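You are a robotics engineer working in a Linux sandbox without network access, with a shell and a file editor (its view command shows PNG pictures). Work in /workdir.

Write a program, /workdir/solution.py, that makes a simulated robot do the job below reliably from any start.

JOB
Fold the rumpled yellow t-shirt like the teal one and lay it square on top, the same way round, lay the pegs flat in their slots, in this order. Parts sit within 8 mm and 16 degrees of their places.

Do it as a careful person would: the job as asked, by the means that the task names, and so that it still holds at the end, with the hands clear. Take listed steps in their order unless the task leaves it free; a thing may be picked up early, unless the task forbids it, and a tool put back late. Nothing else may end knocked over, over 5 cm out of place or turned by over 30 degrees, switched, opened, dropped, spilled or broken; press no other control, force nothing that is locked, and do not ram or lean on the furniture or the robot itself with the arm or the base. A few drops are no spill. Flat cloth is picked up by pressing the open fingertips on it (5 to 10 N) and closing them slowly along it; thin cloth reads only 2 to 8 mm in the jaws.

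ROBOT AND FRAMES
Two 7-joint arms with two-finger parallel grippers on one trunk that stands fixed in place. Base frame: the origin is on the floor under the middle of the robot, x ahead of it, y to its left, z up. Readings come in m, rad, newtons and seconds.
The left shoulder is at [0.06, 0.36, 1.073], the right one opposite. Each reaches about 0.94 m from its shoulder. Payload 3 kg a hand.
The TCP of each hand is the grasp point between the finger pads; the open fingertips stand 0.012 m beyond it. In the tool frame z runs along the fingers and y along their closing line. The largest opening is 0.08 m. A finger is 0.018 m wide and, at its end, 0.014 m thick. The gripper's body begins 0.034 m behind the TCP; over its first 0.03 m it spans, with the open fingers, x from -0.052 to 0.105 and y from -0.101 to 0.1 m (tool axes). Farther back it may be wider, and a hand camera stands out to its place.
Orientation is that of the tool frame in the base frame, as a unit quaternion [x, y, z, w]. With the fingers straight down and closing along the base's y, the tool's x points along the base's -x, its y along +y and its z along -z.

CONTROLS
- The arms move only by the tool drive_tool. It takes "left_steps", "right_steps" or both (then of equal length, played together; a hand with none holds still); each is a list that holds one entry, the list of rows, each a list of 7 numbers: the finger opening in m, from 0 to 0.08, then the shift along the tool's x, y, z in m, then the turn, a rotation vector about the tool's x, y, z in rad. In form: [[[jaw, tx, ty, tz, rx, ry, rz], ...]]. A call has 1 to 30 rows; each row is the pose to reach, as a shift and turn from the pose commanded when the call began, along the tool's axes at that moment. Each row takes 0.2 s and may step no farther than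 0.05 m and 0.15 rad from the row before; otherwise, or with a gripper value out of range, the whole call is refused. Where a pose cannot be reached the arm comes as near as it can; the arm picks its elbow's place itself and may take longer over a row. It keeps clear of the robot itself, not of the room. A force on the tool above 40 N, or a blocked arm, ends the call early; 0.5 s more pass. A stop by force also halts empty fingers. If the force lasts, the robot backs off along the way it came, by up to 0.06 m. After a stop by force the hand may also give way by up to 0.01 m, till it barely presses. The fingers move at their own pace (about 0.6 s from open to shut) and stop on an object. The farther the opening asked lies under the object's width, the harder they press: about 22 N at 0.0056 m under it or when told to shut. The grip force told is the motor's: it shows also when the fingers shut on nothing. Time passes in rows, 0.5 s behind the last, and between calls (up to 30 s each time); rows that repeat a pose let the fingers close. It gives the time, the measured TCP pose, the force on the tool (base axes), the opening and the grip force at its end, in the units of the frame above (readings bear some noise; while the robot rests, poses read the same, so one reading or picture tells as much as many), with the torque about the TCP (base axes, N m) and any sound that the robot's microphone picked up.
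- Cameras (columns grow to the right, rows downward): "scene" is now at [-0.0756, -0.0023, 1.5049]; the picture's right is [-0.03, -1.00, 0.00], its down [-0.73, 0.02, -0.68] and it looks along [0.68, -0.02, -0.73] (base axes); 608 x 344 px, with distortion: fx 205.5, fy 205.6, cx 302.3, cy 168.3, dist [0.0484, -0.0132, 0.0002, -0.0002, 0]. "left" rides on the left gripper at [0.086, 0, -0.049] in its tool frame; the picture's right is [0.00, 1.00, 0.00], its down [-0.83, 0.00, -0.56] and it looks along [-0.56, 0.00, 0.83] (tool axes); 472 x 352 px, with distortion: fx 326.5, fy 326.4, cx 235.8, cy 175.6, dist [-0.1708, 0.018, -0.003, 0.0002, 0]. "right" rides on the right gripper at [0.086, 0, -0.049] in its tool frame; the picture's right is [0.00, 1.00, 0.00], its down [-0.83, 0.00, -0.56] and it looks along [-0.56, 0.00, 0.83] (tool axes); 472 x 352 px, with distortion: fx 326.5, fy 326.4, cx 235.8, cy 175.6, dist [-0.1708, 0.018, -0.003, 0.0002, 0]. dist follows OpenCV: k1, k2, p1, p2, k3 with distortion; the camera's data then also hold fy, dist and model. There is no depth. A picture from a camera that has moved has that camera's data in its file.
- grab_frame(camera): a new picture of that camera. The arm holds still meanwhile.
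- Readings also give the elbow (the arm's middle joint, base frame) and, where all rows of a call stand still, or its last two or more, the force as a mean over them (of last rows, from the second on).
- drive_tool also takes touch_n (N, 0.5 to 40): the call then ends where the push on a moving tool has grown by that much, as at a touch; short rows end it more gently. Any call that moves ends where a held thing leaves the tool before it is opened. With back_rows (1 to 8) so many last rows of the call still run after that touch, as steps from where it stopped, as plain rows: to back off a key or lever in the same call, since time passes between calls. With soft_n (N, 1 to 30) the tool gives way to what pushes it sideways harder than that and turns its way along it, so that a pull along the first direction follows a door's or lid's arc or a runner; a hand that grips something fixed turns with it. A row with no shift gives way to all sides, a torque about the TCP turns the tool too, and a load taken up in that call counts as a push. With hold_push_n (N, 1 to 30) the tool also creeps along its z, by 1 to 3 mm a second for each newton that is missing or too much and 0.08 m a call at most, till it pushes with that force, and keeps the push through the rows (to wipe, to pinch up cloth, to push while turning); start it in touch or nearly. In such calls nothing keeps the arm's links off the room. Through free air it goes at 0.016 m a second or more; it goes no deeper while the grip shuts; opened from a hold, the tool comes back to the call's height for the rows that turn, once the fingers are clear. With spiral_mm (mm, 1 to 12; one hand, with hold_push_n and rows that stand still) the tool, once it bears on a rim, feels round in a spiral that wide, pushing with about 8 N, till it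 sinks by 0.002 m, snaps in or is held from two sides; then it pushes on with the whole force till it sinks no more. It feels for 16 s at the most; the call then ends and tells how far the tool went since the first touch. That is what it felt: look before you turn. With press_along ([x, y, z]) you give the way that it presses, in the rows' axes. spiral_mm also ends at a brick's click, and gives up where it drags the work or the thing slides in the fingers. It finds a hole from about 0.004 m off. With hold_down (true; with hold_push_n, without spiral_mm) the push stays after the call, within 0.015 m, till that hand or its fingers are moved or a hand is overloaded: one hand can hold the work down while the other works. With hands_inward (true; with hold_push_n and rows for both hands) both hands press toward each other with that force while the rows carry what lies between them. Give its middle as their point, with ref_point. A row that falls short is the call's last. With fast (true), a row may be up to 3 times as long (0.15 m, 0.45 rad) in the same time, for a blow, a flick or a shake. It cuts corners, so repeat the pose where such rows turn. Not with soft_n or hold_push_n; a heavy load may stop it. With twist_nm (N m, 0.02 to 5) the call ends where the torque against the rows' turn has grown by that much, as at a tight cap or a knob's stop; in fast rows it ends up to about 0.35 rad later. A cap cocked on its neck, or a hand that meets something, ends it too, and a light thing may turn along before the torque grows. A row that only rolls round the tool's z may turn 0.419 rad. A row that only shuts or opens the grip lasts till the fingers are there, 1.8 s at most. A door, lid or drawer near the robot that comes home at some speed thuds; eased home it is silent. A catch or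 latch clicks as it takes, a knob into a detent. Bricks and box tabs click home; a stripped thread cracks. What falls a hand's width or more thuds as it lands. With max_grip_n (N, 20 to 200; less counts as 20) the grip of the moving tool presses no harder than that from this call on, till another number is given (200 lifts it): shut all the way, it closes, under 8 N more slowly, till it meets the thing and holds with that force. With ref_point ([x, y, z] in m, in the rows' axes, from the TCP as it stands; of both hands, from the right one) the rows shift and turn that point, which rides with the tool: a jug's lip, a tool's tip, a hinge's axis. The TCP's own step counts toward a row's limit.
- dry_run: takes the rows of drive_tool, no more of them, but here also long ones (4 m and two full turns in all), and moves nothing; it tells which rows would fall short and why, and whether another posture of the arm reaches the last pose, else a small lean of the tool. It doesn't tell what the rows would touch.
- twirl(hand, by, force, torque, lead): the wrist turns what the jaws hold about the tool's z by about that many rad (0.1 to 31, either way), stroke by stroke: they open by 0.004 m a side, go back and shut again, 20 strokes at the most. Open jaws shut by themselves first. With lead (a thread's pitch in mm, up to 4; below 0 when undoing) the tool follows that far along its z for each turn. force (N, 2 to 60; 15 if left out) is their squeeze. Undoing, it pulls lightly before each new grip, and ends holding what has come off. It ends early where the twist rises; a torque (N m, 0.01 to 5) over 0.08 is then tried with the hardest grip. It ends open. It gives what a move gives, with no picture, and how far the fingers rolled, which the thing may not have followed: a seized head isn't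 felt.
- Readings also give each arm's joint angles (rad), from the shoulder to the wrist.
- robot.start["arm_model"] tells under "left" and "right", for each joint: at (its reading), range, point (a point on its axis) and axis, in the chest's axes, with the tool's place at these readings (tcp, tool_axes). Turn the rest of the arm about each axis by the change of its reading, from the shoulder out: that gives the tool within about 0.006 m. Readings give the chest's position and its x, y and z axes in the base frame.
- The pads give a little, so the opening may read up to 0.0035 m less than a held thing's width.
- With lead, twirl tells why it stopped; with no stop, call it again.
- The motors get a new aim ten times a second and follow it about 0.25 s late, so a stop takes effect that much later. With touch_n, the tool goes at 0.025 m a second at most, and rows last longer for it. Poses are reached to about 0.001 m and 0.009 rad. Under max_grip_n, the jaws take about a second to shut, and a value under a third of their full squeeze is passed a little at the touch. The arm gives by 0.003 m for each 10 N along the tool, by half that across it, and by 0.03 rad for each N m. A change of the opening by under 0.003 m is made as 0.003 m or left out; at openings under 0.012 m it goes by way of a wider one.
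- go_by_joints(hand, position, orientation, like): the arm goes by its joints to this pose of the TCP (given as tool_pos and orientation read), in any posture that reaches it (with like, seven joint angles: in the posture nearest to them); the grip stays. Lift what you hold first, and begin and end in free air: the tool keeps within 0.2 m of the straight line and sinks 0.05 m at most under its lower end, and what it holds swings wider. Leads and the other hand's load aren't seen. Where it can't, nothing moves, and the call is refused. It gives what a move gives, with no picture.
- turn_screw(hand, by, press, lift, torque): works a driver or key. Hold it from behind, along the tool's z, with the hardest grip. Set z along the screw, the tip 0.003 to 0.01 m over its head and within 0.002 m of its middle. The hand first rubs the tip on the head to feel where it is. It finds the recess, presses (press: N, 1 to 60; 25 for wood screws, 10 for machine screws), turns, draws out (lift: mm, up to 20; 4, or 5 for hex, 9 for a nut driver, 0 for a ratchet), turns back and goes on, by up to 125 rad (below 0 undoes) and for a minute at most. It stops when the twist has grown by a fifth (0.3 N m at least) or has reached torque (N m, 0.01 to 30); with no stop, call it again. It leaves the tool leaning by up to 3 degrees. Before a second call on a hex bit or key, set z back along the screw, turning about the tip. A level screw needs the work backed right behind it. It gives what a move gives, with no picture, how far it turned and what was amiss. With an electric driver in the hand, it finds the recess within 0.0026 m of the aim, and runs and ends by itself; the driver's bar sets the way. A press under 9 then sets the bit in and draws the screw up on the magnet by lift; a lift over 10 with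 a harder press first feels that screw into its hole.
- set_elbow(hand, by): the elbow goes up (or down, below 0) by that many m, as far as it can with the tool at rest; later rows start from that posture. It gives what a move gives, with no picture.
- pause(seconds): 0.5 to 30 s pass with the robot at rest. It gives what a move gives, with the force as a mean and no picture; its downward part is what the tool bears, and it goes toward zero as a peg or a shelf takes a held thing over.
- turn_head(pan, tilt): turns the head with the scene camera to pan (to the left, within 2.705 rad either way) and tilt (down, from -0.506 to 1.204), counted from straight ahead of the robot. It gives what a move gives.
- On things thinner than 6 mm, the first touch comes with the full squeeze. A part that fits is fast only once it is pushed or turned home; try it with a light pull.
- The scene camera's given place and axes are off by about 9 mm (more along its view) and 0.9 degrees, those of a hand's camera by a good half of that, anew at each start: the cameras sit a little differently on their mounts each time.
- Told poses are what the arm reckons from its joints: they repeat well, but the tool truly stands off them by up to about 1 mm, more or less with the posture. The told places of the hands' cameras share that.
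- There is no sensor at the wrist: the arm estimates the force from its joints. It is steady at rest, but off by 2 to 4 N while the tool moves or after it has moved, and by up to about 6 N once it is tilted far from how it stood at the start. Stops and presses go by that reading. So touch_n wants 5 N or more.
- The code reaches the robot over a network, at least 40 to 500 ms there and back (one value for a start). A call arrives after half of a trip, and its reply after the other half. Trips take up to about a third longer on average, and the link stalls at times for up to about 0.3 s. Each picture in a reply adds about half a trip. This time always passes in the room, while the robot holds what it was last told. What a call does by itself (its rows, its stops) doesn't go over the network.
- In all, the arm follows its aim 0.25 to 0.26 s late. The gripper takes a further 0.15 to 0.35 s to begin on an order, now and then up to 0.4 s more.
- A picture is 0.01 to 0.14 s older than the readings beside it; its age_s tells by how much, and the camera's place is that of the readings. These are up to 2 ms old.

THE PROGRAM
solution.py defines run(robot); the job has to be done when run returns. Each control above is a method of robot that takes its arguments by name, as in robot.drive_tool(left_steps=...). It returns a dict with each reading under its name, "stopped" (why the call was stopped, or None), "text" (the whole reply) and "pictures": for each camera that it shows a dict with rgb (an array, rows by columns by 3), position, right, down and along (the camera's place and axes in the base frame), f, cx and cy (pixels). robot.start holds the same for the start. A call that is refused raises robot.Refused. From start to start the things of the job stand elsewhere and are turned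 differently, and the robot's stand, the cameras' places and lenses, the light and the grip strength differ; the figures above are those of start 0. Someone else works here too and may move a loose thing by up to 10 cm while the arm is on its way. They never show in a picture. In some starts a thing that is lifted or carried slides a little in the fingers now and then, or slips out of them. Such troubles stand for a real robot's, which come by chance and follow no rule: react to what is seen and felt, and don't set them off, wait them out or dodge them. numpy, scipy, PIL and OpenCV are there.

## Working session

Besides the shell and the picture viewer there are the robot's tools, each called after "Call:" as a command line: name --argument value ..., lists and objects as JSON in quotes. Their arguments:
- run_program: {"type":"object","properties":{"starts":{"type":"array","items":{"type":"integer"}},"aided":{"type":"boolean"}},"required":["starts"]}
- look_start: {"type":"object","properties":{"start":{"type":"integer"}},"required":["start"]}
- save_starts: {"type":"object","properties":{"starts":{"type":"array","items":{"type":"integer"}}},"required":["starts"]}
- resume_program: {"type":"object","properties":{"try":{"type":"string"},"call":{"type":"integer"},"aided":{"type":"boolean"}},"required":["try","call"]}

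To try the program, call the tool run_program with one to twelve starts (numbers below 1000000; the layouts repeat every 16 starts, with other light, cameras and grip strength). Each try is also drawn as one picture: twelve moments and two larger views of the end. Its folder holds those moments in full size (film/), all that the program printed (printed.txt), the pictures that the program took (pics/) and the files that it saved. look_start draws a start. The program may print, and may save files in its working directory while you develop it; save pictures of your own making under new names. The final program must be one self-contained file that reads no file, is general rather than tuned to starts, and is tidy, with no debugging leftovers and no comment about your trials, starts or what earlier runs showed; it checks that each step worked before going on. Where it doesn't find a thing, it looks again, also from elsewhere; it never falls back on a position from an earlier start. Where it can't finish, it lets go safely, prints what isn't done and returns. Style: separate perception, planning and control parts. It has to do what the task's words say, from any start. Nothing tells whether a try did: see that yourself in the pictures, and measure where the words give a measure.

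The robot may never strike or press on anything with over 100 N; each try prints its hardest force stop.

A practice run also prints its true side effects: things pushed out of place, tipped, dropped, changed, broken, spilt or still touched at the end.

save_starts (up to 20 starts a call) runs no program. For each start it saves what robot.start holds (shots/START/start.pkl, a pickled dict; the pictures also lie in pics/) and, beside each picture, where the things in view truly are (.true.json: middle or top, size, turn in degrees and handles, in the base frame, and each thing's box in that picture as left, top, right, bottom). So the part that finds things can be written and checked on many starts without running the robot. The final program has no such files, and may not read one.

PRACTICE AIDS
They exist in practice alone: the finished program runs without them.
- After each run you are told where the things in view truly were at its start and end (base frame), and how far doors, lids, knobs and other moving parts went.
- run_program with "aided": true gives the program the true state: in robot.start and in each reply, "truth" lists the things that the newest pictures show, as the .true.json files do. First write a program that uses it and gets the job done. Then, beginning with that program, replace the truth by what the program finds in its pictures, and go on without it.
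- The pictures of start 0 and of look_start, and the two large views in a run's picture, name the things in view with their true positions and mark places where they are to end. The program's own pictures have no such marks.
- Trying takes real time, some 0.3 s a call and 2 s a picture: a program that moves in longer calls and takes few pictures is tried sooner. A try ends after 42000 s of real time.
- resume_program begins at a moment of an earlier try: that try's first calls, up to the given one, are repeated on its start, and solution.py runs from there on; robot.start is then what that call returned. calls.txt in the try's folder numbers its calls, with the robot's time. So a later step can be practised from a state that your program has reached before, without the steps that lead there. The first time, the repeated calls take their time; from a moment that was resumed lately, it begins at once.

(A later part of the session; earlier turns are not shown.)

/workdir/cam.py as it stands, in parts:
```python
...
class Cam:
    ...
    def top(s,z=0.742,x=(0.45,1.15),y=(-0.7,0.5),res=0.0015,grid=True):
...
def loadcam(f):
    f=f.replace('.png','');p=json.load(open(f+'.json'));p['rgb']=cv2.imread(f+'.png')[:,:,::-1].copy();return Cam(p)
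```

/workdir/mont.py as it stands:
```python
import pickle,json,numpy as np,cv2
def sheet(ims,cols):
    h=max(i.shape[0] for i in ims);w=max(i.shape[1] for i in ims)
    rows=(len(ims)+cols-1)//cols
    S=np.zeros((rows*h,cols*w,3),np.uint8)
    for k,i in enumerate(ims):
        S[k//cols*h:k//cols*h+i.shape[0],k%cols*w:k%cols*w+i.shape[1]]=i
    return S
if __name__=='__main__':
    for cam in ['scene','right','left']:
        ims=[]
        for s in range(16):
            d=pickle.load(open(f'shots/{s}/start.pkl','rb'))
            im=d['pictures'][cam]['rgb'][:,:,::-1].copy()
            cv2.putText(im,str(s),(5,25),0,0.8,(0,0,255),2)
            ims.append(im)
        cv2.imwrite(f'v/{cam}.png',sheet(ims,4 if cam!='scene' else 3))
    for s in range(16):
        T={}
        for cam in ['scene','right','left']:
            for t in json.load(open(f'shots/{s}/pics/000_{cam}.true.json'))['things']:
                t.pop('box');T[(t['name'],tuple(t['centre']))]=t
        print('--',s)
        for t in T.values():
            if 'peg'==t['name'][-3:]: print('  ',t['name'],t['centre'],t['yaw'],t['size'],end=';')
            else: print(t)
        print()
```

Call:
run_program --starts '[0,1,2,3,4,5,6,7,8,9,10,11]' --aided true

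```text
start 0: the program ran to its end; ended at 142 s after 50 calls; force stops 0; side effects: none; picture: runs/018_start0/film.png
truly, at the start (base frame, m): yellow t-shirt middle [0.821, -0.126, 0.772], its own corners (two of the hem, then the upper outer ends) [[0.742, -0.13, 0.741], [0.814, -0.122, 0.741], [0.87, -0.224, 0.741], [0.766, -0.049, 0.741]], the middle of its top edge [0.905, -0.148, 0.745], 21% lying open; peg holder middle [0.862, 0.3, 0.753], turned -92.0 degrees; red peg middle [0.747, 0.37, 0.754], turned -8.0 degrees; red peg middle [0.745, 0.304, 0.754], turned -178.0 degrees; red peg middle [0.742, 0.238, 0.754], turned 3.0 degrees; red peg middle [0.643, 0.348, 0.754], turned 167.0 degrees; red peg middle [0.64, 0.268, 0.754], turned -16.0 degrees; cork mat middle [0.757, 0.304, 0.743], turned -92.0 degrees
truly, at the end (base frame, m): yellow t-shirt middle [0.814, -0.365, 0.768], its own corners (two of the hem, then the upper outer ends) [[0.89, -0.362, 0.753], [0.896, -0.418, 0.747], [0.795, -0.406, 0.757], [0.876, -0.363, 0.746]], the middle of its top edge [0.896, -0.426, 0.778], 22% lying open; red peg middle [0.747, 0.37, 0.754], turned -8.0 degrees; red peg middle [0.643, 0.348, 0.754], turned 167.0 degrees; red peg middle [0.64, 0.268, 0.754], turned -16.0 degrees; folded teal t-shirt middle [0.774, -0.503, 0.777], turned -96.0 degrees; folded red t-shirt middle [0.772, -0.505, 0.756], turned -99.0 degrees; white laundry board middle [0.771, -0.498, 0.743], turned -97.0 degrees; hall door lever middle [0.589, -0.834, 1.021], turned to -0.0 degrees (shut 0.0, open 40.0)
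truly, parts that move: hall door lever turns from 0 (shut) to 40 (open) degrees: -0 at the start, -0 to -0 on the way, -0 at the end

start 1: the program ran to its end; ended at 142 s after 50 calls; force stops 0; side effects: none; picture: runs/018_start1/film.png
truly, at the start (base frame, m): yellow t-shirt middle [0.821, -0.126, 0.772], its own corners (two of the hem, then the upper outer ends) [[0.742, -0.13, 0.741], [0.814, -0.122, 0.741], [0.87, -0.225, 0.741], [0.766, -0.049, 0.741]], the middle of its top edge [0.905, -0.149, 0.745], 21% lying open; peg holder middle [0.864, 0.285, 0.753], turned -90.0 degrees; red peg middle [0.748, 0.352, 0.754], turned -6.0 degrees; red peg middle [0.747, 0.286, 0.754], turned -176.0 degrees; red peg middle [0.747, 0.22, 0.754], turned 5.0 degrees; red peg middle [0.645, 0.327, 0.754], turned 169.0 degrees; red peg middle [0.644, 0.247, 0.754], turned -14.0 degrees
truly, at the end (base frame, m): yellow t-shirt middle [0.718, -0.45, 0.798], its own corners (two of the hem, then the upper outer ends) [[0.785, -0.402, 0.789], [0.771, -0.455, 0.792], [0.71, -0.423, 0.788], [0.746, -0.442, 0.794]], the middle of its top edge [0.841, -0.414, 0.789], 32% lying open; peg holder middle [0.864, 0.285, 0.753], turned -90.0 degrees; red peg middle [0.748, 0.352, 0.754], turned -6.0 degrees; red peg middle [0.747, 0.286, 0.754], turned -176.0 degrees; red peg middle [0.747, 0.22, 0.754], turned 5.0 degrees; red peg middle [0.645, 0.327, 0.754], turned 169.0 degrees; red peg middle [0.644, 0.247, 0.754], turned -14.0 degrees; folded teal t-shirt middle [0.755, -0.448, 0.777], turned -70.0 degrees; folded red t-shirt middle [0.752, -0.443, 0.756], turned -73.0 degrees; white laundry board middle [0.751, -0.446, 0.743], turned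 -71.0 degrees; cork mat middle [0.759, 0.286, 0.743], turned -90.0 degrees

start 2: the program ran to its end; ended at 128 s after 50 calls; force stops 0; side effects: none; picture: runs/018_start2/film.png
truly, at the start (base frame, m): yellow t-shirt middle [0.821, -0.126, 0.772], its own corners (two of the hem, then the upper outer ends) [[0.742, -0.13, 0.741], [0.814, -0.122, 0.741], [0.87, -0.224, 0.741], [0.766, -0.049, 0.741]], the middle of its top edge [0.905, -0.148, 0.745], 21% lying open; peg holder middle [0.863, 0.295, 0.753], turned -90.0 degrees; red peg middle [0.746, 0.361, 0.754], turned -6.0 degrees; red peg middle [0.746, 0.295, 0.754], turned -176.0 degrees; red peg middle [0.746, 0.229, 0.754], turned 5.0 degrees; red peg middle [0.643, 0.335, 0.754], turned 169.0 degrees; red peg middle [0.643, 0.255, 0.754], turned -14.0 degrees; cork mat middle [0.758, 0.295, 0.743], turned -90.0 degrees
truly, at the end (base frame, m): yellow t-shirt middle [0.71, -0.492, 0.803], its own corners (two of the hem, then the upper outer ends) [[0.794, -0.472, 0.789], [0.776, -0.484, 0.799], [0.717, -0.431, 0.788], [0.751, -0.518, 0.802]], the middle of its top edge [0.833, -0.5, 0.79], 27% lying open; peg holder middle [0.863, 0.295, 0.753], turned -90.0 degrees; red peg middle [0.746, 0.361, 0.754], turned -6.0 degrees; red peg middle [0.746, 0.295, 0.754], turned -176.0 degrees; red peg middle [0.746, 0.229, 0.754], turned 5.0 degrees; red peg middle [0.643, 0.335, 0.754], turned 169.0 degrees; red peg middle [0.643, 0.255, 0.754], turned -14.0 degrees; folded teal t-shirt middle [0.732, -0.496, 0.777], turned -89.0 degrees; folded red t-shirt middle [0.73, -0.493, 0.756], turned -91.0 degrees; white laundry board middle [0.729, -0.493, 0.743], turned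 -90.0 degrees; hall door lever middle [0.589, -0.834, 1.021], turned to -0.0 degrees (shut 0.0, open 40.0); cork mat middle [0.758, 0.295, 0.743], turned -90.0 degrees
truly, parts that move: hall door lever turns from 0 (shut) to 40 (open) degrees: -0 at the start, -0 to -0 on the way, -0 at the end

start 3: the program ran to its end; ended at 146 s after 50 calls; force stops 0; side effects: none; picture: runs/018_start3/film.png
truly, at the start (base frame, m): yellow t-shirt middle [0.821, -0.126, 0.772], its own corners (two of the hem, then the upper outer ends) [[0.742, -0.13, 0.741], [0.814, -0.122, 0.741], [0.87, -0.225, 0.741], [0.766, -0.049, 0.741]], the middle of its top edge [0.905, -0.149, 0.745], 21% lying open; peg holder middle [0.863, 0.295, 0.753], turned -90.0 degrees; red peg middle [0.746, 0.361, 0.754], turned -6.0 degrees; red peg middle [0.746, 0.295, 0.754], turned -176.0 degrees; red peg middle [0.746, 0.229, 0.754], turned 5.0 degrees; red peg middle [0.643, 0.335, 0.754], turned 169.0 degrees; red peg middle [0.643, 0.255, 0.754], turned -14.0 degrees; cork mat middle [0.758, 0.295, 0.743], turned -90.0 degrees
truly, at the end (base frame, m): yellow t-shirt middle [0.713, -0.412, 0.802], its own corners (two of the hem, then the upper outer ends) [[0.779, -0.401, 0.789], [0.765, -0.456, 0.79], [0.698, -0.409, 0.789], [0.753, -0.441, 0.791]], the middle of its top edge [0.838, -0.402, 0.789], 30% lying open; peg holder middle [0.863, 0.295, 0.753], turned -90.0 degrees; red peg middle [0.746, 0.361, 0.754], turned -6.0 degrees; red peg middle [0.746, 0.295, 0.754], turned -176.0 degrees; red peg middle [0.746, 0.229, 0.754], turned 5.0 degrees; red peg middle [0.643, 0.335, 0.754], turned 169.0 degrees; red peg middle [0.643, 0.255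, 0.754], turned -14.0 degrees; folded teal t-shirt middle [0.731, -0.416, 0.777], turned -87.0 degrees; folded red t-shirt middle [0.731, -0.411, 0.756], turned -90.0 degrees; white laundry board middle [0.728, -0.413, 0.743], turned -88.0 degrees; hall door lever middle [0.588, -0.834, 1.021], turned to -0.0 degrees (shut 0.0, open 40.0); cork mat middle [0.758, 0.295, 0.743], turned -90.0 degrees
truly, parts that move: hall door lever turns from 0 (shut) to 40 (open) degrees: -0 at the start, -0 to -0 on the way, -0 at the end

start 4: the program ran to its end; ended at 140 s after 50 calls; force stops 0; side effects: none; picture: runs/018_start4/film.png
truly, at the start (base frame, m): yellow t-shirt middle [0.821, -0.126, 0.772], its own corners (two of the hem, then the upper outer ends) [[0.742, -0.13, 0.741], [0.814, -0.122, 0.741], [0.87, -0.225, 0.741], [0.766, -0.049, 0.741]], the middle of its top edge [0.905, -0.149, 0.745], 21% lying open; peg holder middle [0.863, 0.295, 0.753], turned -90.0 degrees; red peg middle [0.746, 0.361, 0.754], turned -6.0 degrees; red peg middle [0.746, 0.295, 0.754], turned -176.0 degrees; red peg middle [0.746, 0.229, 0.754], turned 5.0 degrees; red peg middle [0.643, 0.335, 0.754], turned 169.0 degrees; red peg middle [0.643, 0.255, 0.754], turned -14.0 degrees
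truly, at the end (base frame, m): yellow t-shirt middle [0.694, -0.508, 0.793], its own corners (two of the hem, then the upper outer ends) [[0.587, -0.606, 0.743], [0.598, -0.523, 0.742], [0.746, -0.425, 0.788], [0.767, -0.49, 0.793]], the middle of its top edge [0.855, -0.502, 0.795], 33% lying open; peg holder middle [0.863, 0.295, 0.753], turned -90.0 degrees; red peg middle [0.746, 0.361, 0.754], turned -6.0 degrees; red peg middle [0.746, 0.295, 0.754], turned -176.0 degrees; red peg middle [0.746, 0.229, 0.754], turned 5.0 degrees; red peg middle [0.643, 0.335, 0.754], turned 169.0 degrees; red peg middle [0.643, 0.255, 0.754], turned -14.0 degrees; folded teal t-shirt middle [0.761, -0.497, 0.777], turned -88.0 degrees; folded red t-shirt middle [0.759, -0.494, 0.756], turned -91.0 degrees; white laundry board middle [0.758, -0.494, 0.743], turned -90.0 degrees; hall door lever middle [0.588, -0.834, 1.021], turned to -0.0 degrees (shut 0.0, open 40.0); cork mat middle [0.758, 0.295, 0.743], turned -90.0 degrees
truly, parts that move: hall door lever turns from 0 (shut) to 40 (open) degrees: -0 at the start, -0 to -0 on the way, -0 at the end

start 5: the program ran to its end; ended at 133 s after 50 calls; force stops 0; side effects: pressed on wall hall with the arm or base; picture: runs/018_start5/film.png
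truly, at the start (base frame, m): yellow t-shirt middle [0.821, -0.126, 0.772], its own corners (two of the hem, then the upper outer ends) [[0.742, -0.13, 0.741], [0.814, -0.122, 0.741], [0.87, -0.224, 0.741], [0.766, -0.049, 0.741]], the middle of its top edge [0.905, -0.148, 0.745], 21% lying open; peg holder middle [0.863, 0.29, 0.753], turned -90.0 degrees; red peg middle [0.746, 0.356, 0.754], turned -6.0 degrees; red peg middle [0.746, 0.29, 0.754], turned -176.0 degrees; red peg middle [0.746, 0.224, 0.754], turned 5.0 degrees; red peg middle [0.643, 0.33, 0.754], turned 169.0 degrees; red peg middle [0.643, 0.25, 0.754], turned -14.0 degrees
truly, at the end (base frame, m): yellow t-shirt middle [0.75, -0.434, 0.802], its own corners (two of the hem, then the upper outer ends) [[0.84, -0.406, 0.789], [0.779, -0.455, 0.801], [0.721, -0.42, 0.788], [0.797, -0.442, 0.793]], the middle of its top edge [0.874, -0.428, 0.789], 29% lying open; red peg middle [0.746, 0.356, 0.754], turned -6.0 degrees; red peg middle [0.746, 0.224, 0.754], turned 5.0 degrees; red peg middle [0.643, 0.33, 0.754], turned 169.0 degrees; red peg middle [0.643, 0.25, 0.754], turned -14.0 degrees; folded teal t-shirt middle [0.782, -0.437, 0.777], turned -86.0 degrees; folded red t-shirt middle [0.782, -0.431, 0.756], turned -89.0 degrees; white laundry board middle [0.779, -0.434, 0.743], turned -87.0 degrees; hall door lever middle [0.589, -0.834, 1.021], turned to -0.0 degrees (shut 0.0, open 40.0); cork mat middle [0.758, 0.29, 0.743], turned -90.0 degrees
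truly, parts that move: hall door lever turns from 0 (shut) to 40 (open) degrees: -0 at the start, -0 to -0 on the way, -0 at the end

start 6: the program ran to its end; ended at 137 s after 50 calls; force stops 0; side effects: none; picture: runs/018_start6/film.png
truly, at the start (base frame, m): yellow t-shirt middle [0.821, -0.126, 0.772], its own corners (two of the hem, then the upper outer ends) [[0.742, -0.13, 0.741], [0.814, -0.122, 0.741], [0.87, -0.224, 0.741], [0.766, -0.049, 0.741]], the middle of its top edge [0.905, -0.148, 0.745], 21% lying open; peg holder middle [0.861, 0.264, 0.753], turned -92.0 degrees; red peg middle [0.746, 0.333, 0.754], turned -8.0 degrees; red peg middle [0.745, 0.267, 0.754], turned -178.0 degrees; red peg middle [0.743, 0.201, 0.754], turned 3.0 degrees; red peg middle [0.643, 0.31, 0.754], turned 167.0 degrees; red peg middle [0.64, 0.23, 0.754], turned -16.0 degrees
truly, at the end (base frame, m): yellow t-shirt middle [0.71, -0.459, 0.801], its own corners (two of the hem, then the upper outer ends) [[0.795, -0.417, 0.789], [0.76, -0.443, 0.802], [0.705, -0.402, 0.789], [0.749, -0.461, 0.799]], the middle of its top edge [0.835, -0.456, 0.789], 28% lying open; peg holder middle [0.862, 0.266, 0.753], turned -92.0 degrees; red peg middle [0.746, 0.333, 0.754], turned -7.0 degrees; red peg middle [0.745, 0.267, 0.754], turned -177.0 degrees; red peg middle [0.743, 0.201, 0.754], turned 4.0 degrees; red peg middle [0.643, 0.31, 0.754], turned 168.0 degrees; red peg middle [0.641, 0.23, 0.754], turned -15.0 degrees; folded teal t-shirt middle [0.732, -0.464, 0.777], turned -81.0 degrees; folded red t-shirt middle [0.731, -0.455, 0.756], turned -83.0 degrees; white laundry board middle [0.729, -0.461, 0.743], turned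 -82.0 degrees; hall door lever middle [0.589, -0.834, 1.021], turned to -0.0 degrees (shut 0.0, open 40.0); cork mat middle [0.757, 0.267, 0.743], turned -91.0 degrees
truly, parts that move: hall door lever turns from 0 (shut) to 40 (open) degrees: -0 at the start, -0 to -0 on the way, -0 at the end

start 7: the program ran to its end; ended at 143 s after 50 calls; force stops 0; side effects: none; picture: runs/018_start7/film.png
truly, at the start (base frame, m): yellow t-shirt middle [0.821, -0.126, 0.772], its own corners (two of the hem, then the upper outer ends) [[0.742, -0.13, 0.741], [0.814, -0.122, 0.741], [0.87, -0.225, 0.741], [0.766, -0.049, 0.741]], the middle of its top edge [0.905, -0.149, 0.745], 21% lying open; peg holder middle [0.863, 0.295, 0.753], turned -90.0 degrees; red peg middle [0.746, 0.361, 0.754], turned -6.0 degrees; red peg middle [0.746, 0.295, 0.754], turned -176.0 degrees; red peg middle [0.746, 0.229, 0.754], turned 5.0 degrees; red peg middle [0.643, 0.335, 0.754], turned 169.0 degrees; red peg middle [0.643, 0.255, 0.754], turned -14.0 degrees; cork mat middle [0.758, 0.295, 0.743], turned -90.0 degrees
truly, at the end (base frame, m): yellow t-shirt middle [0.744, -0.434, 0.803], its own corners (two of the hem, then the upper outer ends) [[0.811, -0.401, 0.79], [0.806, -0.437, 0.8], [0.76, -0.388, 0.789], [0.786, -0.441, 0.797]], the middle of its top edge [0.869, -0.421, 0.789], 29% lying open; peg holder middle [0.863, 0.295, 0.753], turned -90.0 degrees; red peg middle [0.746, 0.361, 0.754], turned -6.0 degrees; red peg middle [0.746, 0.295, 0.754], turned -176.0 degrees; red peg middle [0.746, 0.229, 0.754], turned 5.0 degrees; red peg middle [0.643, 0.335, 0.754], turned 169.0 degrees; red peg middle [0.643, 0.255,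 0.754], turned -14.0 degrees; folded teal t-shirt middle [0.767, -0.442, 0.777], turned -81.0 degrees; folded red t-shirt middle [0.767, -0.433, 0.756], turned -84.0 degrees; white laundry board middle [0.764, -0.439, 0.743], turned -82.0 degrees; hall door lever middle [0.588, -0.834, 1.021], turned to -0.0 degrees (shut 0.0, open 40.0); cork mat middle [0.758, 0.295, 0.743], turned -90.0 degrees
truly, parts that move: hall door lever turns from 0 (shut) to 40 (open) degrees: -0 at the start, -0 to -0 on the way, -0 at the end

start 8: the program ran to its end; ended at 121 s after 50 calls; force stops 0; side effects: pile board was pushed out of place; picture: runs/018_start8/film.png
truly, at the start (base frame, m): yellow t-shirt middle [0.821, -0.126, 0.772], its own corners (two of the hem, then the upper outer ends) [[0.742, -0.13, 0.741], [0.814, -0.122, 0.741], [0.87, -0.224, 0.741], [0.766, -0.049, 0.741]], the middle of its top edge [0.905, -0.148, 0.745], 21% lying open; peg holder middle [0.863, 0.295, 0.753], turned -90.0 degrees; red peg middle [0.746, 0.361, 0.754], turned -6.0 degrees; red peg middle [0.746, 0.295, 0.754], turned -176.0 degrees; red peg middle [0.746, 0.229, 0.754], turned 5.0 degrees; red peg middle [0.643, 0.335, 0.754], turned 169.0 degrees; red peg middle [0.643, 0.255, 0.754], turned -14.0 degrees
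truly, at the end (base frame, m): yellow t-shirt middle [0.755, -0.39, 0.803], its own corners (two of the hem, then the upper outer ends) [[0.806, -0.407, 0.81], [0.807, -0.365, 0.777], [0.792, -0.367, 0.752], [0.788, -0.33, 0.75]], the middle of its top edge [0.859, -0.449, 0.797], 20% lying open; peg holder middle [0.863, 0.295, 0.753], turned -90.0 degrees; red peg middle [0.746, 0.361, 0.754], turned -6.0 degrees; red peg middle [0.746, 0.295, 0.754], turned -176.0 degrees; red peg middle [0.746, 0.229, 0.754], turned 5.0 degrees; red peg middle [0.643, 0.335, 0.754], turned 169.0 degrees; red peg middle [0.643, 0.255, 0.754], turned -14.0 degrees; folded teal t-shirt middle [0.78, -0.467, 0.777], turned -96.0 degrees; folded red t-shirt middle [0.778, -0.469, 0.756], turned -99.0 degrees; white laundry board middle [0.779, -0.432, 0.743], turned -99.0 degrees; hall door lever middle [0.589, -0.834, 1.021], turned to -0.0 degrees (shut 0.0, open 40.0); cork mat middle [0.758, 0.295, 0.743], turned -90.0 degrees
truly, parts that move: hall door lever turns from 0 (shut) to 40 (open) degrees: -0 at the start, -0 to -0 on the way, -0 at the end

start 9: the program ran to its end; ended at 112 s after 48 calls; force stops 0; side effects: pile board was pushed out of place; picture: runs/018_start9/film.png
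truly, at the start (base frame, m): yellow t-shirt middle [0.821, -0.126, 0.772], its own corners (two of the hem, then the upper outer ends) [[0.742, -0.13, 0.741], [0.814, -0.122, 0.741], [0.87, -0.224, 0.741], [0.766, -0.049, 0.741]], the middle of its top edge [0.905, -0.148, 0.745], 21% lying open; peg holder middle [0.857, 0.293, 0.753], turned -96.0 degrees; red peg middle [0.748, 0.371, 0.754], turned -12.0 degrees; red peg middle [0.74, 0.305, 0.754], turned 178.0 degrees; red peg middle [0.733, 0.239, 0.754], turned -1.0 degrees; red peg middle [0.642, 0.356, 0.754], turned 163.0 degrees; red peg middle [0.634, 0.276, 0.754], turned -20.0 degrees
truly, at the end (base frame, m): yellow t-shirt middle [0.721, -0.063, 0.768], its own corners (two of the hem, then the upper outer ends) [[0.763, -0.056, 0.744], [0.729, -0.046, 0.741], [0.678, -0.105, 0.754], [0.703, -0.023, 0.745]], the middle of its top edge [0.839, -0.073, 0.75], 19% lying open; peg holder middle [0.857, 0.293, 0.753], turned -96.0 degrees; red peg middle [0.748, 0.371, 0.754], turned -12.0 degrees; red peg middle [0.74, 0.305, 0.754], turned 178.0 degrees; red peg middle [0.733, 0.239, 0.754], turned -1.0 degrees; red peg middle [0.642, 0.356, 0.754], turned 163.0 degrees; red peg middle [0.634, 0.276, 0.754], turned -20.0 degrees; folded teal t-shirt middle [0.801, -0.204, 0.777], turned -85.0 degrees; folded red t-shirt middle [0.802, -0.198, 0.756], turned -87.0 degrees; white laundry board middle [0.798, -0.201, 0.743], turned -86.0 degrees; cork mat middle [0.752, 0.304, 0.743], turned -96.0 degrees
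truly, parts that move: hall door lever turns from 0 (shut) to 40 (open) degrees: -0 at the start, -0 to -0 on the way, -0 at the end

start 10: the program ran to its end; ended at 149 s after 50 calls; force stops 0; side effects: none; picture: runs/018_start10/film.png
truly, at the start (base frame, m): yellow t-shirt middle [0.821, -0.126, 0.772], its own corners (two of the hem, then the upper outer ends) [[0.742, -0.13, 0.741], [0.814, -0.122, 0.741], [0.87, -0.224, 0.741], [0.766, -0.049, 0.741]], the middle of its top edge [0.905, -0.148, 0.745], 21% lying open; peg holder middle [0.861, 0.27, 0.753], turned -95.0 degrees; red peg middle [0.751, 0.347, 0.754], turned -11.0 degrees; red peg middle [0.745, 0.281, 0.754], turned 179.0 degrees; red peg middle [0.739, 0.215, 0.754], turned 0.0 degrees; red peg middle [0.646, 0.331, 0.754], turned 164.0 degrees; red peg middle [0.638, 0.251, 0.754], turned -19.0 degrees; cork mat middle [0.757, 0.28, 0.743], turned -95.0 degrees
truly, at the end (base frame, m): yellow t-shirt middle [0.713, -0.507, 0.799], its own corners (two of the hem, then the upper outer ends) [[0.661, -0.551, 0.804], [0.615, -0.487, 0.752], [0.726, -0.418, 0.789], [0.768, -0.534, 0.794]], the middle of its top edge [0.864, -0.504, 0.789], 30% lying open; peg holder middle [0.861, 0.27, 0.753], turned -95.0 degrees; red peg middle [0.751, 0.347, 0.754], turned -11.0 degrees; red peg middle [0.745, 0.281, 0.754], turned 179.0 degrees; red peg middle [0.739, 0.215, 0.754], turned 0.0 degrees; red peg middle [0.646, 0.331, 0.754], turned 164.0 degrees; red peg middle [0.638, 0.251, 0.754], turned -19.0 degrees; folded teal t-shirt middle [0.769, -0.493, 0.777], turned -88.0 degrees; folded red t-shirt middle [0.767, -0.489, 0.756], turned -91.0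 degrees; white laundry board middle [0.766, -0.49, 0.743], turned -89.0 degrees; hall door lever middle [0.589, -0.834, 1.021], turned to -0.0 degrees (shut 0.0, open 40.0); cork mat middle [0.757, 0.28, 0.743], turned -95.0 degrees
truly, parts that move: hall door lever turns from 0 (shut) to 40 (open) degrees: -0 at the start, -0 to -0 on the way, -0 at the end

start 11: the program ran to its end; ended at 126 s after 50 calls; force stops 0; side effects: none; picture: runs/018_start11/film.png
truly, at the start (base frame, m): yellow t-shirt middle [0.821, -0.126, 0.772], its own corners (two of the hem, then the upper outer ends) [[0.742, -0.13, 0.741], [0.814, -0.122, 0.741], [0.87, -0.225, 0.741], [0.766, -0.049, 0.741]], the middle of its top edge [0.905, -0.149, 0.745], 21% lying open; peg holder middle [0.863, 0.304, 0.753], turned -96.0 degrees; red peg middle [0.754, 0.382, 0.754], turned -12.0 degrees; red peg middle [0.747, 0.317, 0.754], turned 178.0 degrees; red peg middle [0.739, 0.251, 0.754], turned -1.0 degrees; red peg middle [0.649, 0.368, 0.754], turned 163.0 degrees; red peg middle [0.64, 0.289, 0.754], turned -20.0 degrees; cork mat middle [0.759, 0.316, 0.743], turned -96.0 degrees
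truly, at the end (base frame, m): yellow t-shirt middle [0.717, -0.459, 0.805], its own corners (two of the hem, then the upper outer ends) [[0.715, -0.508, 0.796], [0.691, -0.407, 0.794], [0.724, -0.375, 0.788], [0.784, -0.455, 0.809]], the middle of its top edge [0.857, -0.428, 0.789], 27% lying open; peg holder middle [0.863, 0.304, 0.753], turned -96.0 degrees; red peg middle [0.754, 0.382, 0.754], turned -12.0 degrees; red peg middle [0.747, 0.317, 0.754], turned 178.0 degrees; red peg middle [0.739, 0.251, 0.754], turned -1.0 degrees; red peg middle [0.649, 0.368, 0.754], turned 163.0 degrees; red peg middle [0.64, 0.289, 0.754], turned -20.0 degrees; folded teal t-shirt middle [0.757, -0.458, 0.777], turned -76.0 degrees; folded red t-shirt middle [0.756, -0.449, 0.756], turned -78.0 degrees; white laundry board middle [0.754, -0.456, 0.743], turned -77.0 degrees; hall door lever middle [0.588, -0.834, 1.021], turned to -0.0 degrees (shut 0.0, open 40.0)
truly, parts that move: hall door lever turns from 0 (shut) to 40 (open) degrees: -0 at the start, -0 to -0 on the way, -0 at the end
```

```bash
cd /workdir; ls runs/018_start1/pics | grep png; python3 - <<'EOF'
import cv2,glob,numpy as np,re
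from cam import *
from mont import sheet
ims=[]
for s in range(12):
    fs=[f for f in sorted(glob.glob(f'runs/018_start{s}/pics/*_left.png')) if '/000_' not in f]
    im=loadcam(fs[-2]).top(z=0.80,x=(0.50,0.90),y=(-0.42,0.0),res=0.0012)
    cv2.putText(im,str(s),(30,40),0,.7,(0,0,255),2);ims.append(im)
cv2.imwrite('v/a.png',sheet(ims,4))
EOF
for s in 0 1 2 3 4 5 6 7 8 9 10 11; do echo "== $s"; grep -E "^(rect|fold |op |FELL|UNRE|   SHORT)|stopped" runs/018_start$s/log.txt | cut -c1-220;  grep hold_push runs/018_start$s/log.txt | grep -o ' o0[0-9.]*' | tr -d '\n'; echo; done
```

```text
000_left.png
000_right.png
000_scene.png
002_right.png
005_left.png
007_left.png
008_right.png
017_left.png
030_left.png
038_left.png
045_scene.png
049_scene.png
056_left.png
058_left.png
067_right.png
== 0
fold 1.8789900154975927 0.16239407114624504 len 0.22427341591986236
   SHORT ['right hand out of reach, approached as far as the arm can: row 13 (row 13: the arm is stretched; short by 0.016 m and 0.0 rad)', "right joints allow a turn about the tool's z of: [0.873, -4.887]"]
   SHORT ['left hand out of reach, approached as far as the arm can: row 12 (row 12: the arm is stretched; short by 0.016 m and 0.0 rad)', "left joints allow a turn about the tool's z of: [4.538, -1.222]", "right joints 
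op 0.05 dh 0 back -0.1325
UNREACHABLE left [ 0.68926187 -0.34924129  0.965     ]
[101.8] 24 rows 96s stopped in row 1 (right hand): the arm was blocked (forearm on the other arm); the commanded pose is now the measured one  | l [ 0.665 -0.03   1.155] err 335mm 27deg F[1.9, 1.8, 2.2] o0.0058 e0.44,1.0
   SHORT ["left joints allow a turn about the tool's z of: [4.363, -1.396]", "right joints allow a turn about the tool's z of: [0.349, -1.396]", 'the right forearm leant on something, up to 23 N', 'stops so far: 1', 'sto
FELL SHORT
[104.8] 19 rows 80s stopped in row 5 (left hand): the arm was blocked (arm near the other arm); the commanded pose is now the measured one  | l [ 0.668 -0.092  1.099] err 282mm 21deg F[-0.2, 0.1, 1.9] o0.0058 e0.42,1.12 
   SHORT ['right hand out of reach, approached as far as the arm can: row 5 (row 5: the arm would meet the other arm; short by 0.01 m and 0.017 rad)', "left joints allow a turn about the tool's z of: [4.189, -1.222]", "r
FELL SHORT
[110.8] 7 rows 5s stopped in row 2 (left hand): the arm was blocked (upper arm on something outside); the commanded pose is now the measured one  | l [ 0.654 -0.05   1.131] err 265mm 47deg F[-0.1, 0.5, 2.3] o0.0799 e0.45
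   SHORT ["left joints allow a turn about the tool's z of: [4.538, -1.92]", 'the left upper arm leant on something, up to 61 N', 'stops so far: 3', 'stopped in row 2 (left hand): the arm was blocked (upper arm on somethi
   SHORT ['left hand out of reach, approached as far as the arm can: row 7 (row 7: the arm is stretched; short by 0.017 m and 0.122 rad)', "left joints allow a turn about the tool's z of: [4.538, -1.222]", 'stops so far:
rect [ 0.772 -0.081] [0.196 0.142] 1.0 out [0.011 0.003] [0.014 0.002]
[124.4] 9 rows 7s stopped in row 5 (left hand): the arm was blocked (upper arm on something outside); the commanded pose is now the measured one  | l [0.481 0.006 0.972] err 252mm 17deg F[0.4, 0.4, 1.1] o0.0799 e0.46,1.2
   SHORT ["left joints allow a turn about the tool's z of: [4.887, -1.222]", 'the left upper arm leant on something, up to 111 N', 'hardest press of base, trunk or arm so far: 37 N', 'stops so far: 4', 'stopped in row 5 
   SHORT ['right hand out of reach, approached as far as the arm can: row 15 (row 15: joint 2 at its end (1 is at the shoulder); short by 0.016 m and 0.0 rad)', "right joints allow a turn about the tool's z of: [2.967, -
 o0.0029 o0.0026 o0.0041 o0.0022 o0.0065 o0.0067
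== 1
fold -0.11646782729951492 0.15355561829474867 len 0.22255515848825558
   SHORT ['left hand out of reach, approached as far as the arm can: row 12 (row 12: the arm is stretched; short by 0.016 m and 0.0 rad)', "left joints allow a turn about the tool's z of: [4.538, -1.222]", "right joints 
op 0.07 dh 0 back -0.1325
   SHORT ['left hand out of reach, approached as far as the arm can: row 7 (row 7: the arm is stretched; short by 0.024 m and 0.017 rad)', "left joints allow a turn about the tool's z of: [4.538, -1.222]"]
rect [ 0.677 -0.216] [0.22  0.203] 1.0 out [0.006 0.003] [0.009 0.001]
 o0.0024 o0.0021 o0.0046 o0.0042 o0.008 o0.0059
== 2
fold 0.8669732896560213 0.15537888198757766 len 0.2233533096751799
   SHORT ['left hand out of reach, approached as far as the arm can: row 12 (row 12: the arm is stretched; short by 0.016 m and 0.0 rad)', "left joints allow a turn about the tool's z of: [4.538, -1.222]", "right joints 
op 0.05 dh -0.012 back -0.1325
   SHORT ['left hand out of reach, approached as far as the arm can: row 7 (row 7: the arm is stretched; short by 0.024 m and 0.017 rad)', "left joints allow a turn about the tool's z of: [4.538, -1.222]"]
rect [ 0.709 -0.209] [0.215 0.175] 9.0 out [0.003 0.001] [0.01  0.001]
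 o0.0027 o0.0024 o0.0041 o0.003 o0.0084 o0.0073
== 3
fold -0.24587535363725213 0.16002145680406551 len 0.20701955059983737
op 0.07 dh -0.012 back -0.1325
UNREACHABLE left [ 0.64184155 -0.35333953  0.953     ]
   SHORT ['left hand out of reach, approached as far as the arm can: row 7 (row 7: the arm is stretched; short by 0.024 m and 0.017 rad)', "left joints allow a turn about the tool's z of: [4.363, -1.396]"]
rect [ 0.718 -0.214] [0.212 0.204] 9.0 out [0.009 0.021] [0.012 0.002]
 o0.0028 o0.0028 o0.0043 o0.0031 o0.0065 o0.0087
== 4
fold 0.19087738482785827 0.15075607001693964 len 0.21975485053837737
   SHORT ['left hand out of reach, approached as far as the arm can: row 12 (row 12: the arm is stretched; short by 0.016 m and 0.0 rad)', "left joints allow a turn about the tool's z of: [4.538, -1.222]", "right joints 
op 0.05 dh -0.024 back -0.1325
UNREACHABLE left [ 0.66350878 -0.35100513  0.941     ]
   SHORT ['left hand out of reach, approached as far as the arm can: row 7 (row 7: the arm is stretched; short by 0.025 m and 0.017 rad)', "left joints allow a turn about the tool's z of: [4.363, -1.396]"]
rect [ 0.7  -0.22] [0.274 0.182] 11.5 out [0.018 0.003] [0.014 0.002]
[125.4] 9 rows 9s stopped in row 9 (left hand): the arm was blocked (forearm on something outside); the commanded pose is now the measured one  | l [0.454 0.208 1.046] err 35mm 2deg F[0.2, -0.2, -0.2] o0.0796 e0.43,1.39
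   SHORT ["left joints allow a turn about the tool's z of: [4.712, -1.745]", 'the left forearm leant on something, up to 34 N', 'stops so far: 1', 'stopped in row 9 (left hand): the arm was blocked (forearm on something 
 o0.0025 o0.0027 o0.0038 o0.0025 o0.0038 o0.0031
== 5
fold 1.0642655813687434 0.16031620553359685 len 0.22327768143135496
   SHORT ['left hand out of reach, approached as far as the arm can: row 12 (row 12: the arm is stretched; short by 0.017 m and 0.0 rad)', "left joints allow a turn about the tool's z of: [4.538, -1.222]", "right joints 
op 0.07 dh -0.024 back -0.1325
UNREACHABLE left [ 0.67475701 -0.35118925  0.941     ]
   SHORT ['left hand out of reach, approached as far as the arm can: row 16 (row 16: the arm is stretched; short by 0.01 m and 0.07 rad)', "left joints allow a turn about the tool's z of: [1.92, -3.84]", "right joints al
FELL SHORT
   SHORT ['left hand out of reach, approached as far as the arm can: row 14 (row 14: the arm would meet the other arm; short by 0.012 m and 0.017 rad)', "left joints allow a turn about the tool's z of: [1.745, -0.524]", 
FELL SHORT
   SHORT ['left hand out of reach, approached as far as the arm can: row 7 (row 7: the arm is stretched; short by 0.025 m and 0.017 rad)', "left joints allow a turn about the tool's z of: [4.363, -1.396]"]
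rect [ 0.749 -0.208] [0.217 0.198] 12.0 out [0.007 0.017] [0.013 0.003]
[119.2] 9 rows 9s stopped in row 9 (left hand): the arm was blocked (forearm on something outside); the commanded pose is now the measured one  | l [0.455 0.17  1.028] err 77mm 5deg F[-0.4, -0.1, 1.2] o0.08 e0.43,1.39
   SHORT ["left joints allow a turn about the tool's z of: [4.887, -1.571]", 'the left forearm leant on something, up to 222 N', 'hardest press of base, trunk or arm so far: 215 N', 'stops so far: 1', 'stopped in row 9 (
 o0.0028 o0.0028 o0.0047 o0.0047 o0.0071 o0.0062
== 6
fold 2.4798654978114576 0.16464709203839642 len 0.22843296136838126
   SHORT ['left hand out of reach, approached as far as the arm can: row 12 (row 12: the arm is stretched; short by 0.017 m and 0.0 rad)', "left joints allow a turn about the tool's z of: [4.538, -1.222]", "right joints 
op 0.05 dh 0 back -0.115
   SHORT ['left hand out of reach, approached as far as the arm can: row 7 (row 7: the arm is stretched; short by 0.024 m and 0.017 rad)', "left joints allow a turn about the tool's z of: [4.538, -1.222]"]
rect [ 0.684 -0.201] [0.229 0.178] 8.0 out [0.007 0.001] [0.007 0.002]
 o0.0026 o0.0029 o0.0036 o0.0043 o0.0048 o0.007
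== 7
fold 1.0901382086996971 0.16549576510446068 len 0.23245368374049474
op 0.07 dh 0 back -0.115
   SHORT ['left hand out of reach, approached as far as the arm can: row 7 (row 7: the arm is stretched; short by 0.025 m and 0.017 rad)', "left joints allow a turn about the tool's z of: [4.538, -1.222]"]
rect [ 0.726 -0.202] [0.227 0.188] 6.5 out [0.002 0.001] [0.011 0.002]
 o0.0026 o0.0023 o0.0046 o0.0035 o0.0075 o0.0043
== 8
fold 1.9727054702563886 0.16955505364201015 len 0.2364148566922439
op 0.05 dh -0.012 back -0.115
UNREACHABLE left [ 0.68121963 -0.32981898  0.953     ]
[86.4] 26 rows 73s stopped in row 4 (left hand): the arm was blocked (arm near the other arm); the commanded pose is now the measured one  | l [ 0.663 -0.066  1.114] err 273mm 20deg F[0.4, -1.4, 0.4] o0.0026 e0.37,1.30 |
   SHORT ['left hand out of reach, approached as far as the arm can: row 3 (row 3: the arm would meet the other arm; short by 0.023 m and 0.07 rad)', "left joints allow a turn about the tool's z of: [4.189, -1.396]", "ri
FELL SHORT
   SHORT ['left hand out of reach, approached as far as the arm can: row 4 (row 4: the arm would meet the other arm; short by 0.02 m and 0.035 rad)', 'right hand out of reach, approached as far as the arm can: row 4 (row
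FELL SHORT
   SHORT ['left hand out of reach, approached as far as the arm can: row 7 (row 7: the arm is stretched; short by 0.025 m and 0.017 rad)', "left joints allow a turn about the tool's z of: [4.538, -1.222]", 'stops so far:
rect [ 0.767 -0.138] [0.228 0.116] -10.0 out [0.006 0.011] [0.016 0.002]
   SHORT ['right hand out of reach, approached as far as the arm can: row 12 (row 12: the arm is stretched; short by 0.01 m and 0.0 rad)', "right joints allow a turn about the tool's z of: [2.967, -2.618]", 'stops so far
   SHORT ['right hand out of reach, approached as far as the arm can: row 6 (row 6: the arm is stretched; short by 0.014 m and 0.0 rad)', "right joints allow a turn about the tool's z of: [2.967, -2.618]", 'stops so far:
 o0.0026 o0.0026 o0.0042 o0.0026 o0.0029 o0.0048
== 9
fold 0.8281591234175124 0.15647317899491808 len 0.22244993972820534
   SHORT ['left hand out of reach, approached as far as the arm can: row 12 (row 12: the arm is stretched; short by 0.017 m and 0.0 rad)', "left joints allow a turn about the tool's z of: [4.538, -1.222]", "right joints 
op 0.07 dh -0.012 back -0.115
UNREACHABLE left [ 0.71217552 -0.32721042  0.953     ]
   SHORT ['left hand out of reach, approached as far as the arm can: row 1 (row 1: the arm would meet the other arm; short by 0.024 m and 0.052 rad)', "left joints allow a turn about the tool's z of: [4.189, -2.269]", "r
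FELL SHORT
   SHORT ['left hand out of reach, approached as far as the arm can: row 2 (row 2: the arm would meet the other arm; short by 0.01 m and 0.017 rad)', "left joints allow a turn about the tool's z of: [4.363, -2.094]", "ri
FELL SHORT
   SHORT ['left hand out of reach, approached as far as the arm can: row 7 (row 7: the arm is stretched; short by 0.025 m and 0.017 rad)', "left joints allow a turn about the tool's z of: [4.538, -1.222]"]
rect [ 0.704 -0.091] [0.174 0.162] -24.0 out [0.004 0.015] [0.011 0.003]
   SHORT ['right hand out of reach, approached as far as the arm can: row 11 (row 11: the arm is stretched; short by 0.029 m and 0.0 rad)', "right joints allow a turn about the tool's z of: [3.142, -2.443]"]
   SHORT ['right hand out of reach, approached as far as the arm can: row 3 (row 3: the arm is stretched; short by 0.015 m and 0.0 rad)', "right joints allow a turn about the tool's z of: [3.316, -2.443]"]
 o0.0024 o0.0028 o0.0042 o0.0028 o0.008 o0.0084
== 10
fold 1.1160103914072639 0.1614935064935065 len 0.22345111171262022
   SHORT ['left hand out of reach, approached as far as the arm can: row 12 (row 12: the arm is stretched; short by 0.016 m and 0.0 rad)', "left joints allow a turn about the tool's z of: [4.538, -1.222]", "right joints 
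op 0.05 dh -0.024 back -0.115
UNREACHABLE left [ 0.66784152 -0.33379418  0.941     ]
   SHORT ['left hand out of reach, approached as far as the arm can: row 7 (row 7: the arm is stretched; short by 0.024 m and 0.017 rad)', "left joints allow a turn about the tool's z of: [4.363, -1.396]"]
rect [ 0.709 -0.216] [0.268 0.168] 13.0 out [0.006 0.007] [0.014 0.004]
[133.2] 9 rows 9s stopped in row 9 (left hand): the arm was blocked (forearm on something outside); the commanded pose is now the measured one  | l [0.453 0.216 1.05 ] err 26mm 2deg F[-0.1, -0.6, -1.8] o0.0802 e0.43,1.39
   SHORT ["left joints allow a turn about the tool's z of: [4.712, -1.745]", 'the left forearm leant on something, up to 50 N', 'stops so far: 1', 'stopped in row 9 (left hand): the arm was blocked (forearm on something 
 o0.0027 o0.0027 o0.0046 o0.0023 o0.0072 o0.0034
== 11
fold 1.7594074848710641 0.16939186900056466 len 0.235280896610317
   SHORT ['left hand out of reach, approached as far as the arm can: row 12 (row 12: the arm is stretched; short by 0.017 m and 0.0 rad)', "left joints allow a turn about the tool's z of: [4.538, -1.222]", "right joints 
op 0.07 dh -0.024 back -0.115
   SHORT ['left hand out of reach, approached as far as the arm can: row 7 (row 7: the arm is stretched; short by 0.023 m and 0.017 rad)', "left joints allow a turn about the tool's z of: [4.538, -1.222]"]
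rect [ 0.698 -0.198] [0.248 0.167] 9.5 out [0.01  0.001] [0.009 0.003]
 o0.0026 o0.0029 o0.0042 o0.0026 o0.0048 o0.0038
```

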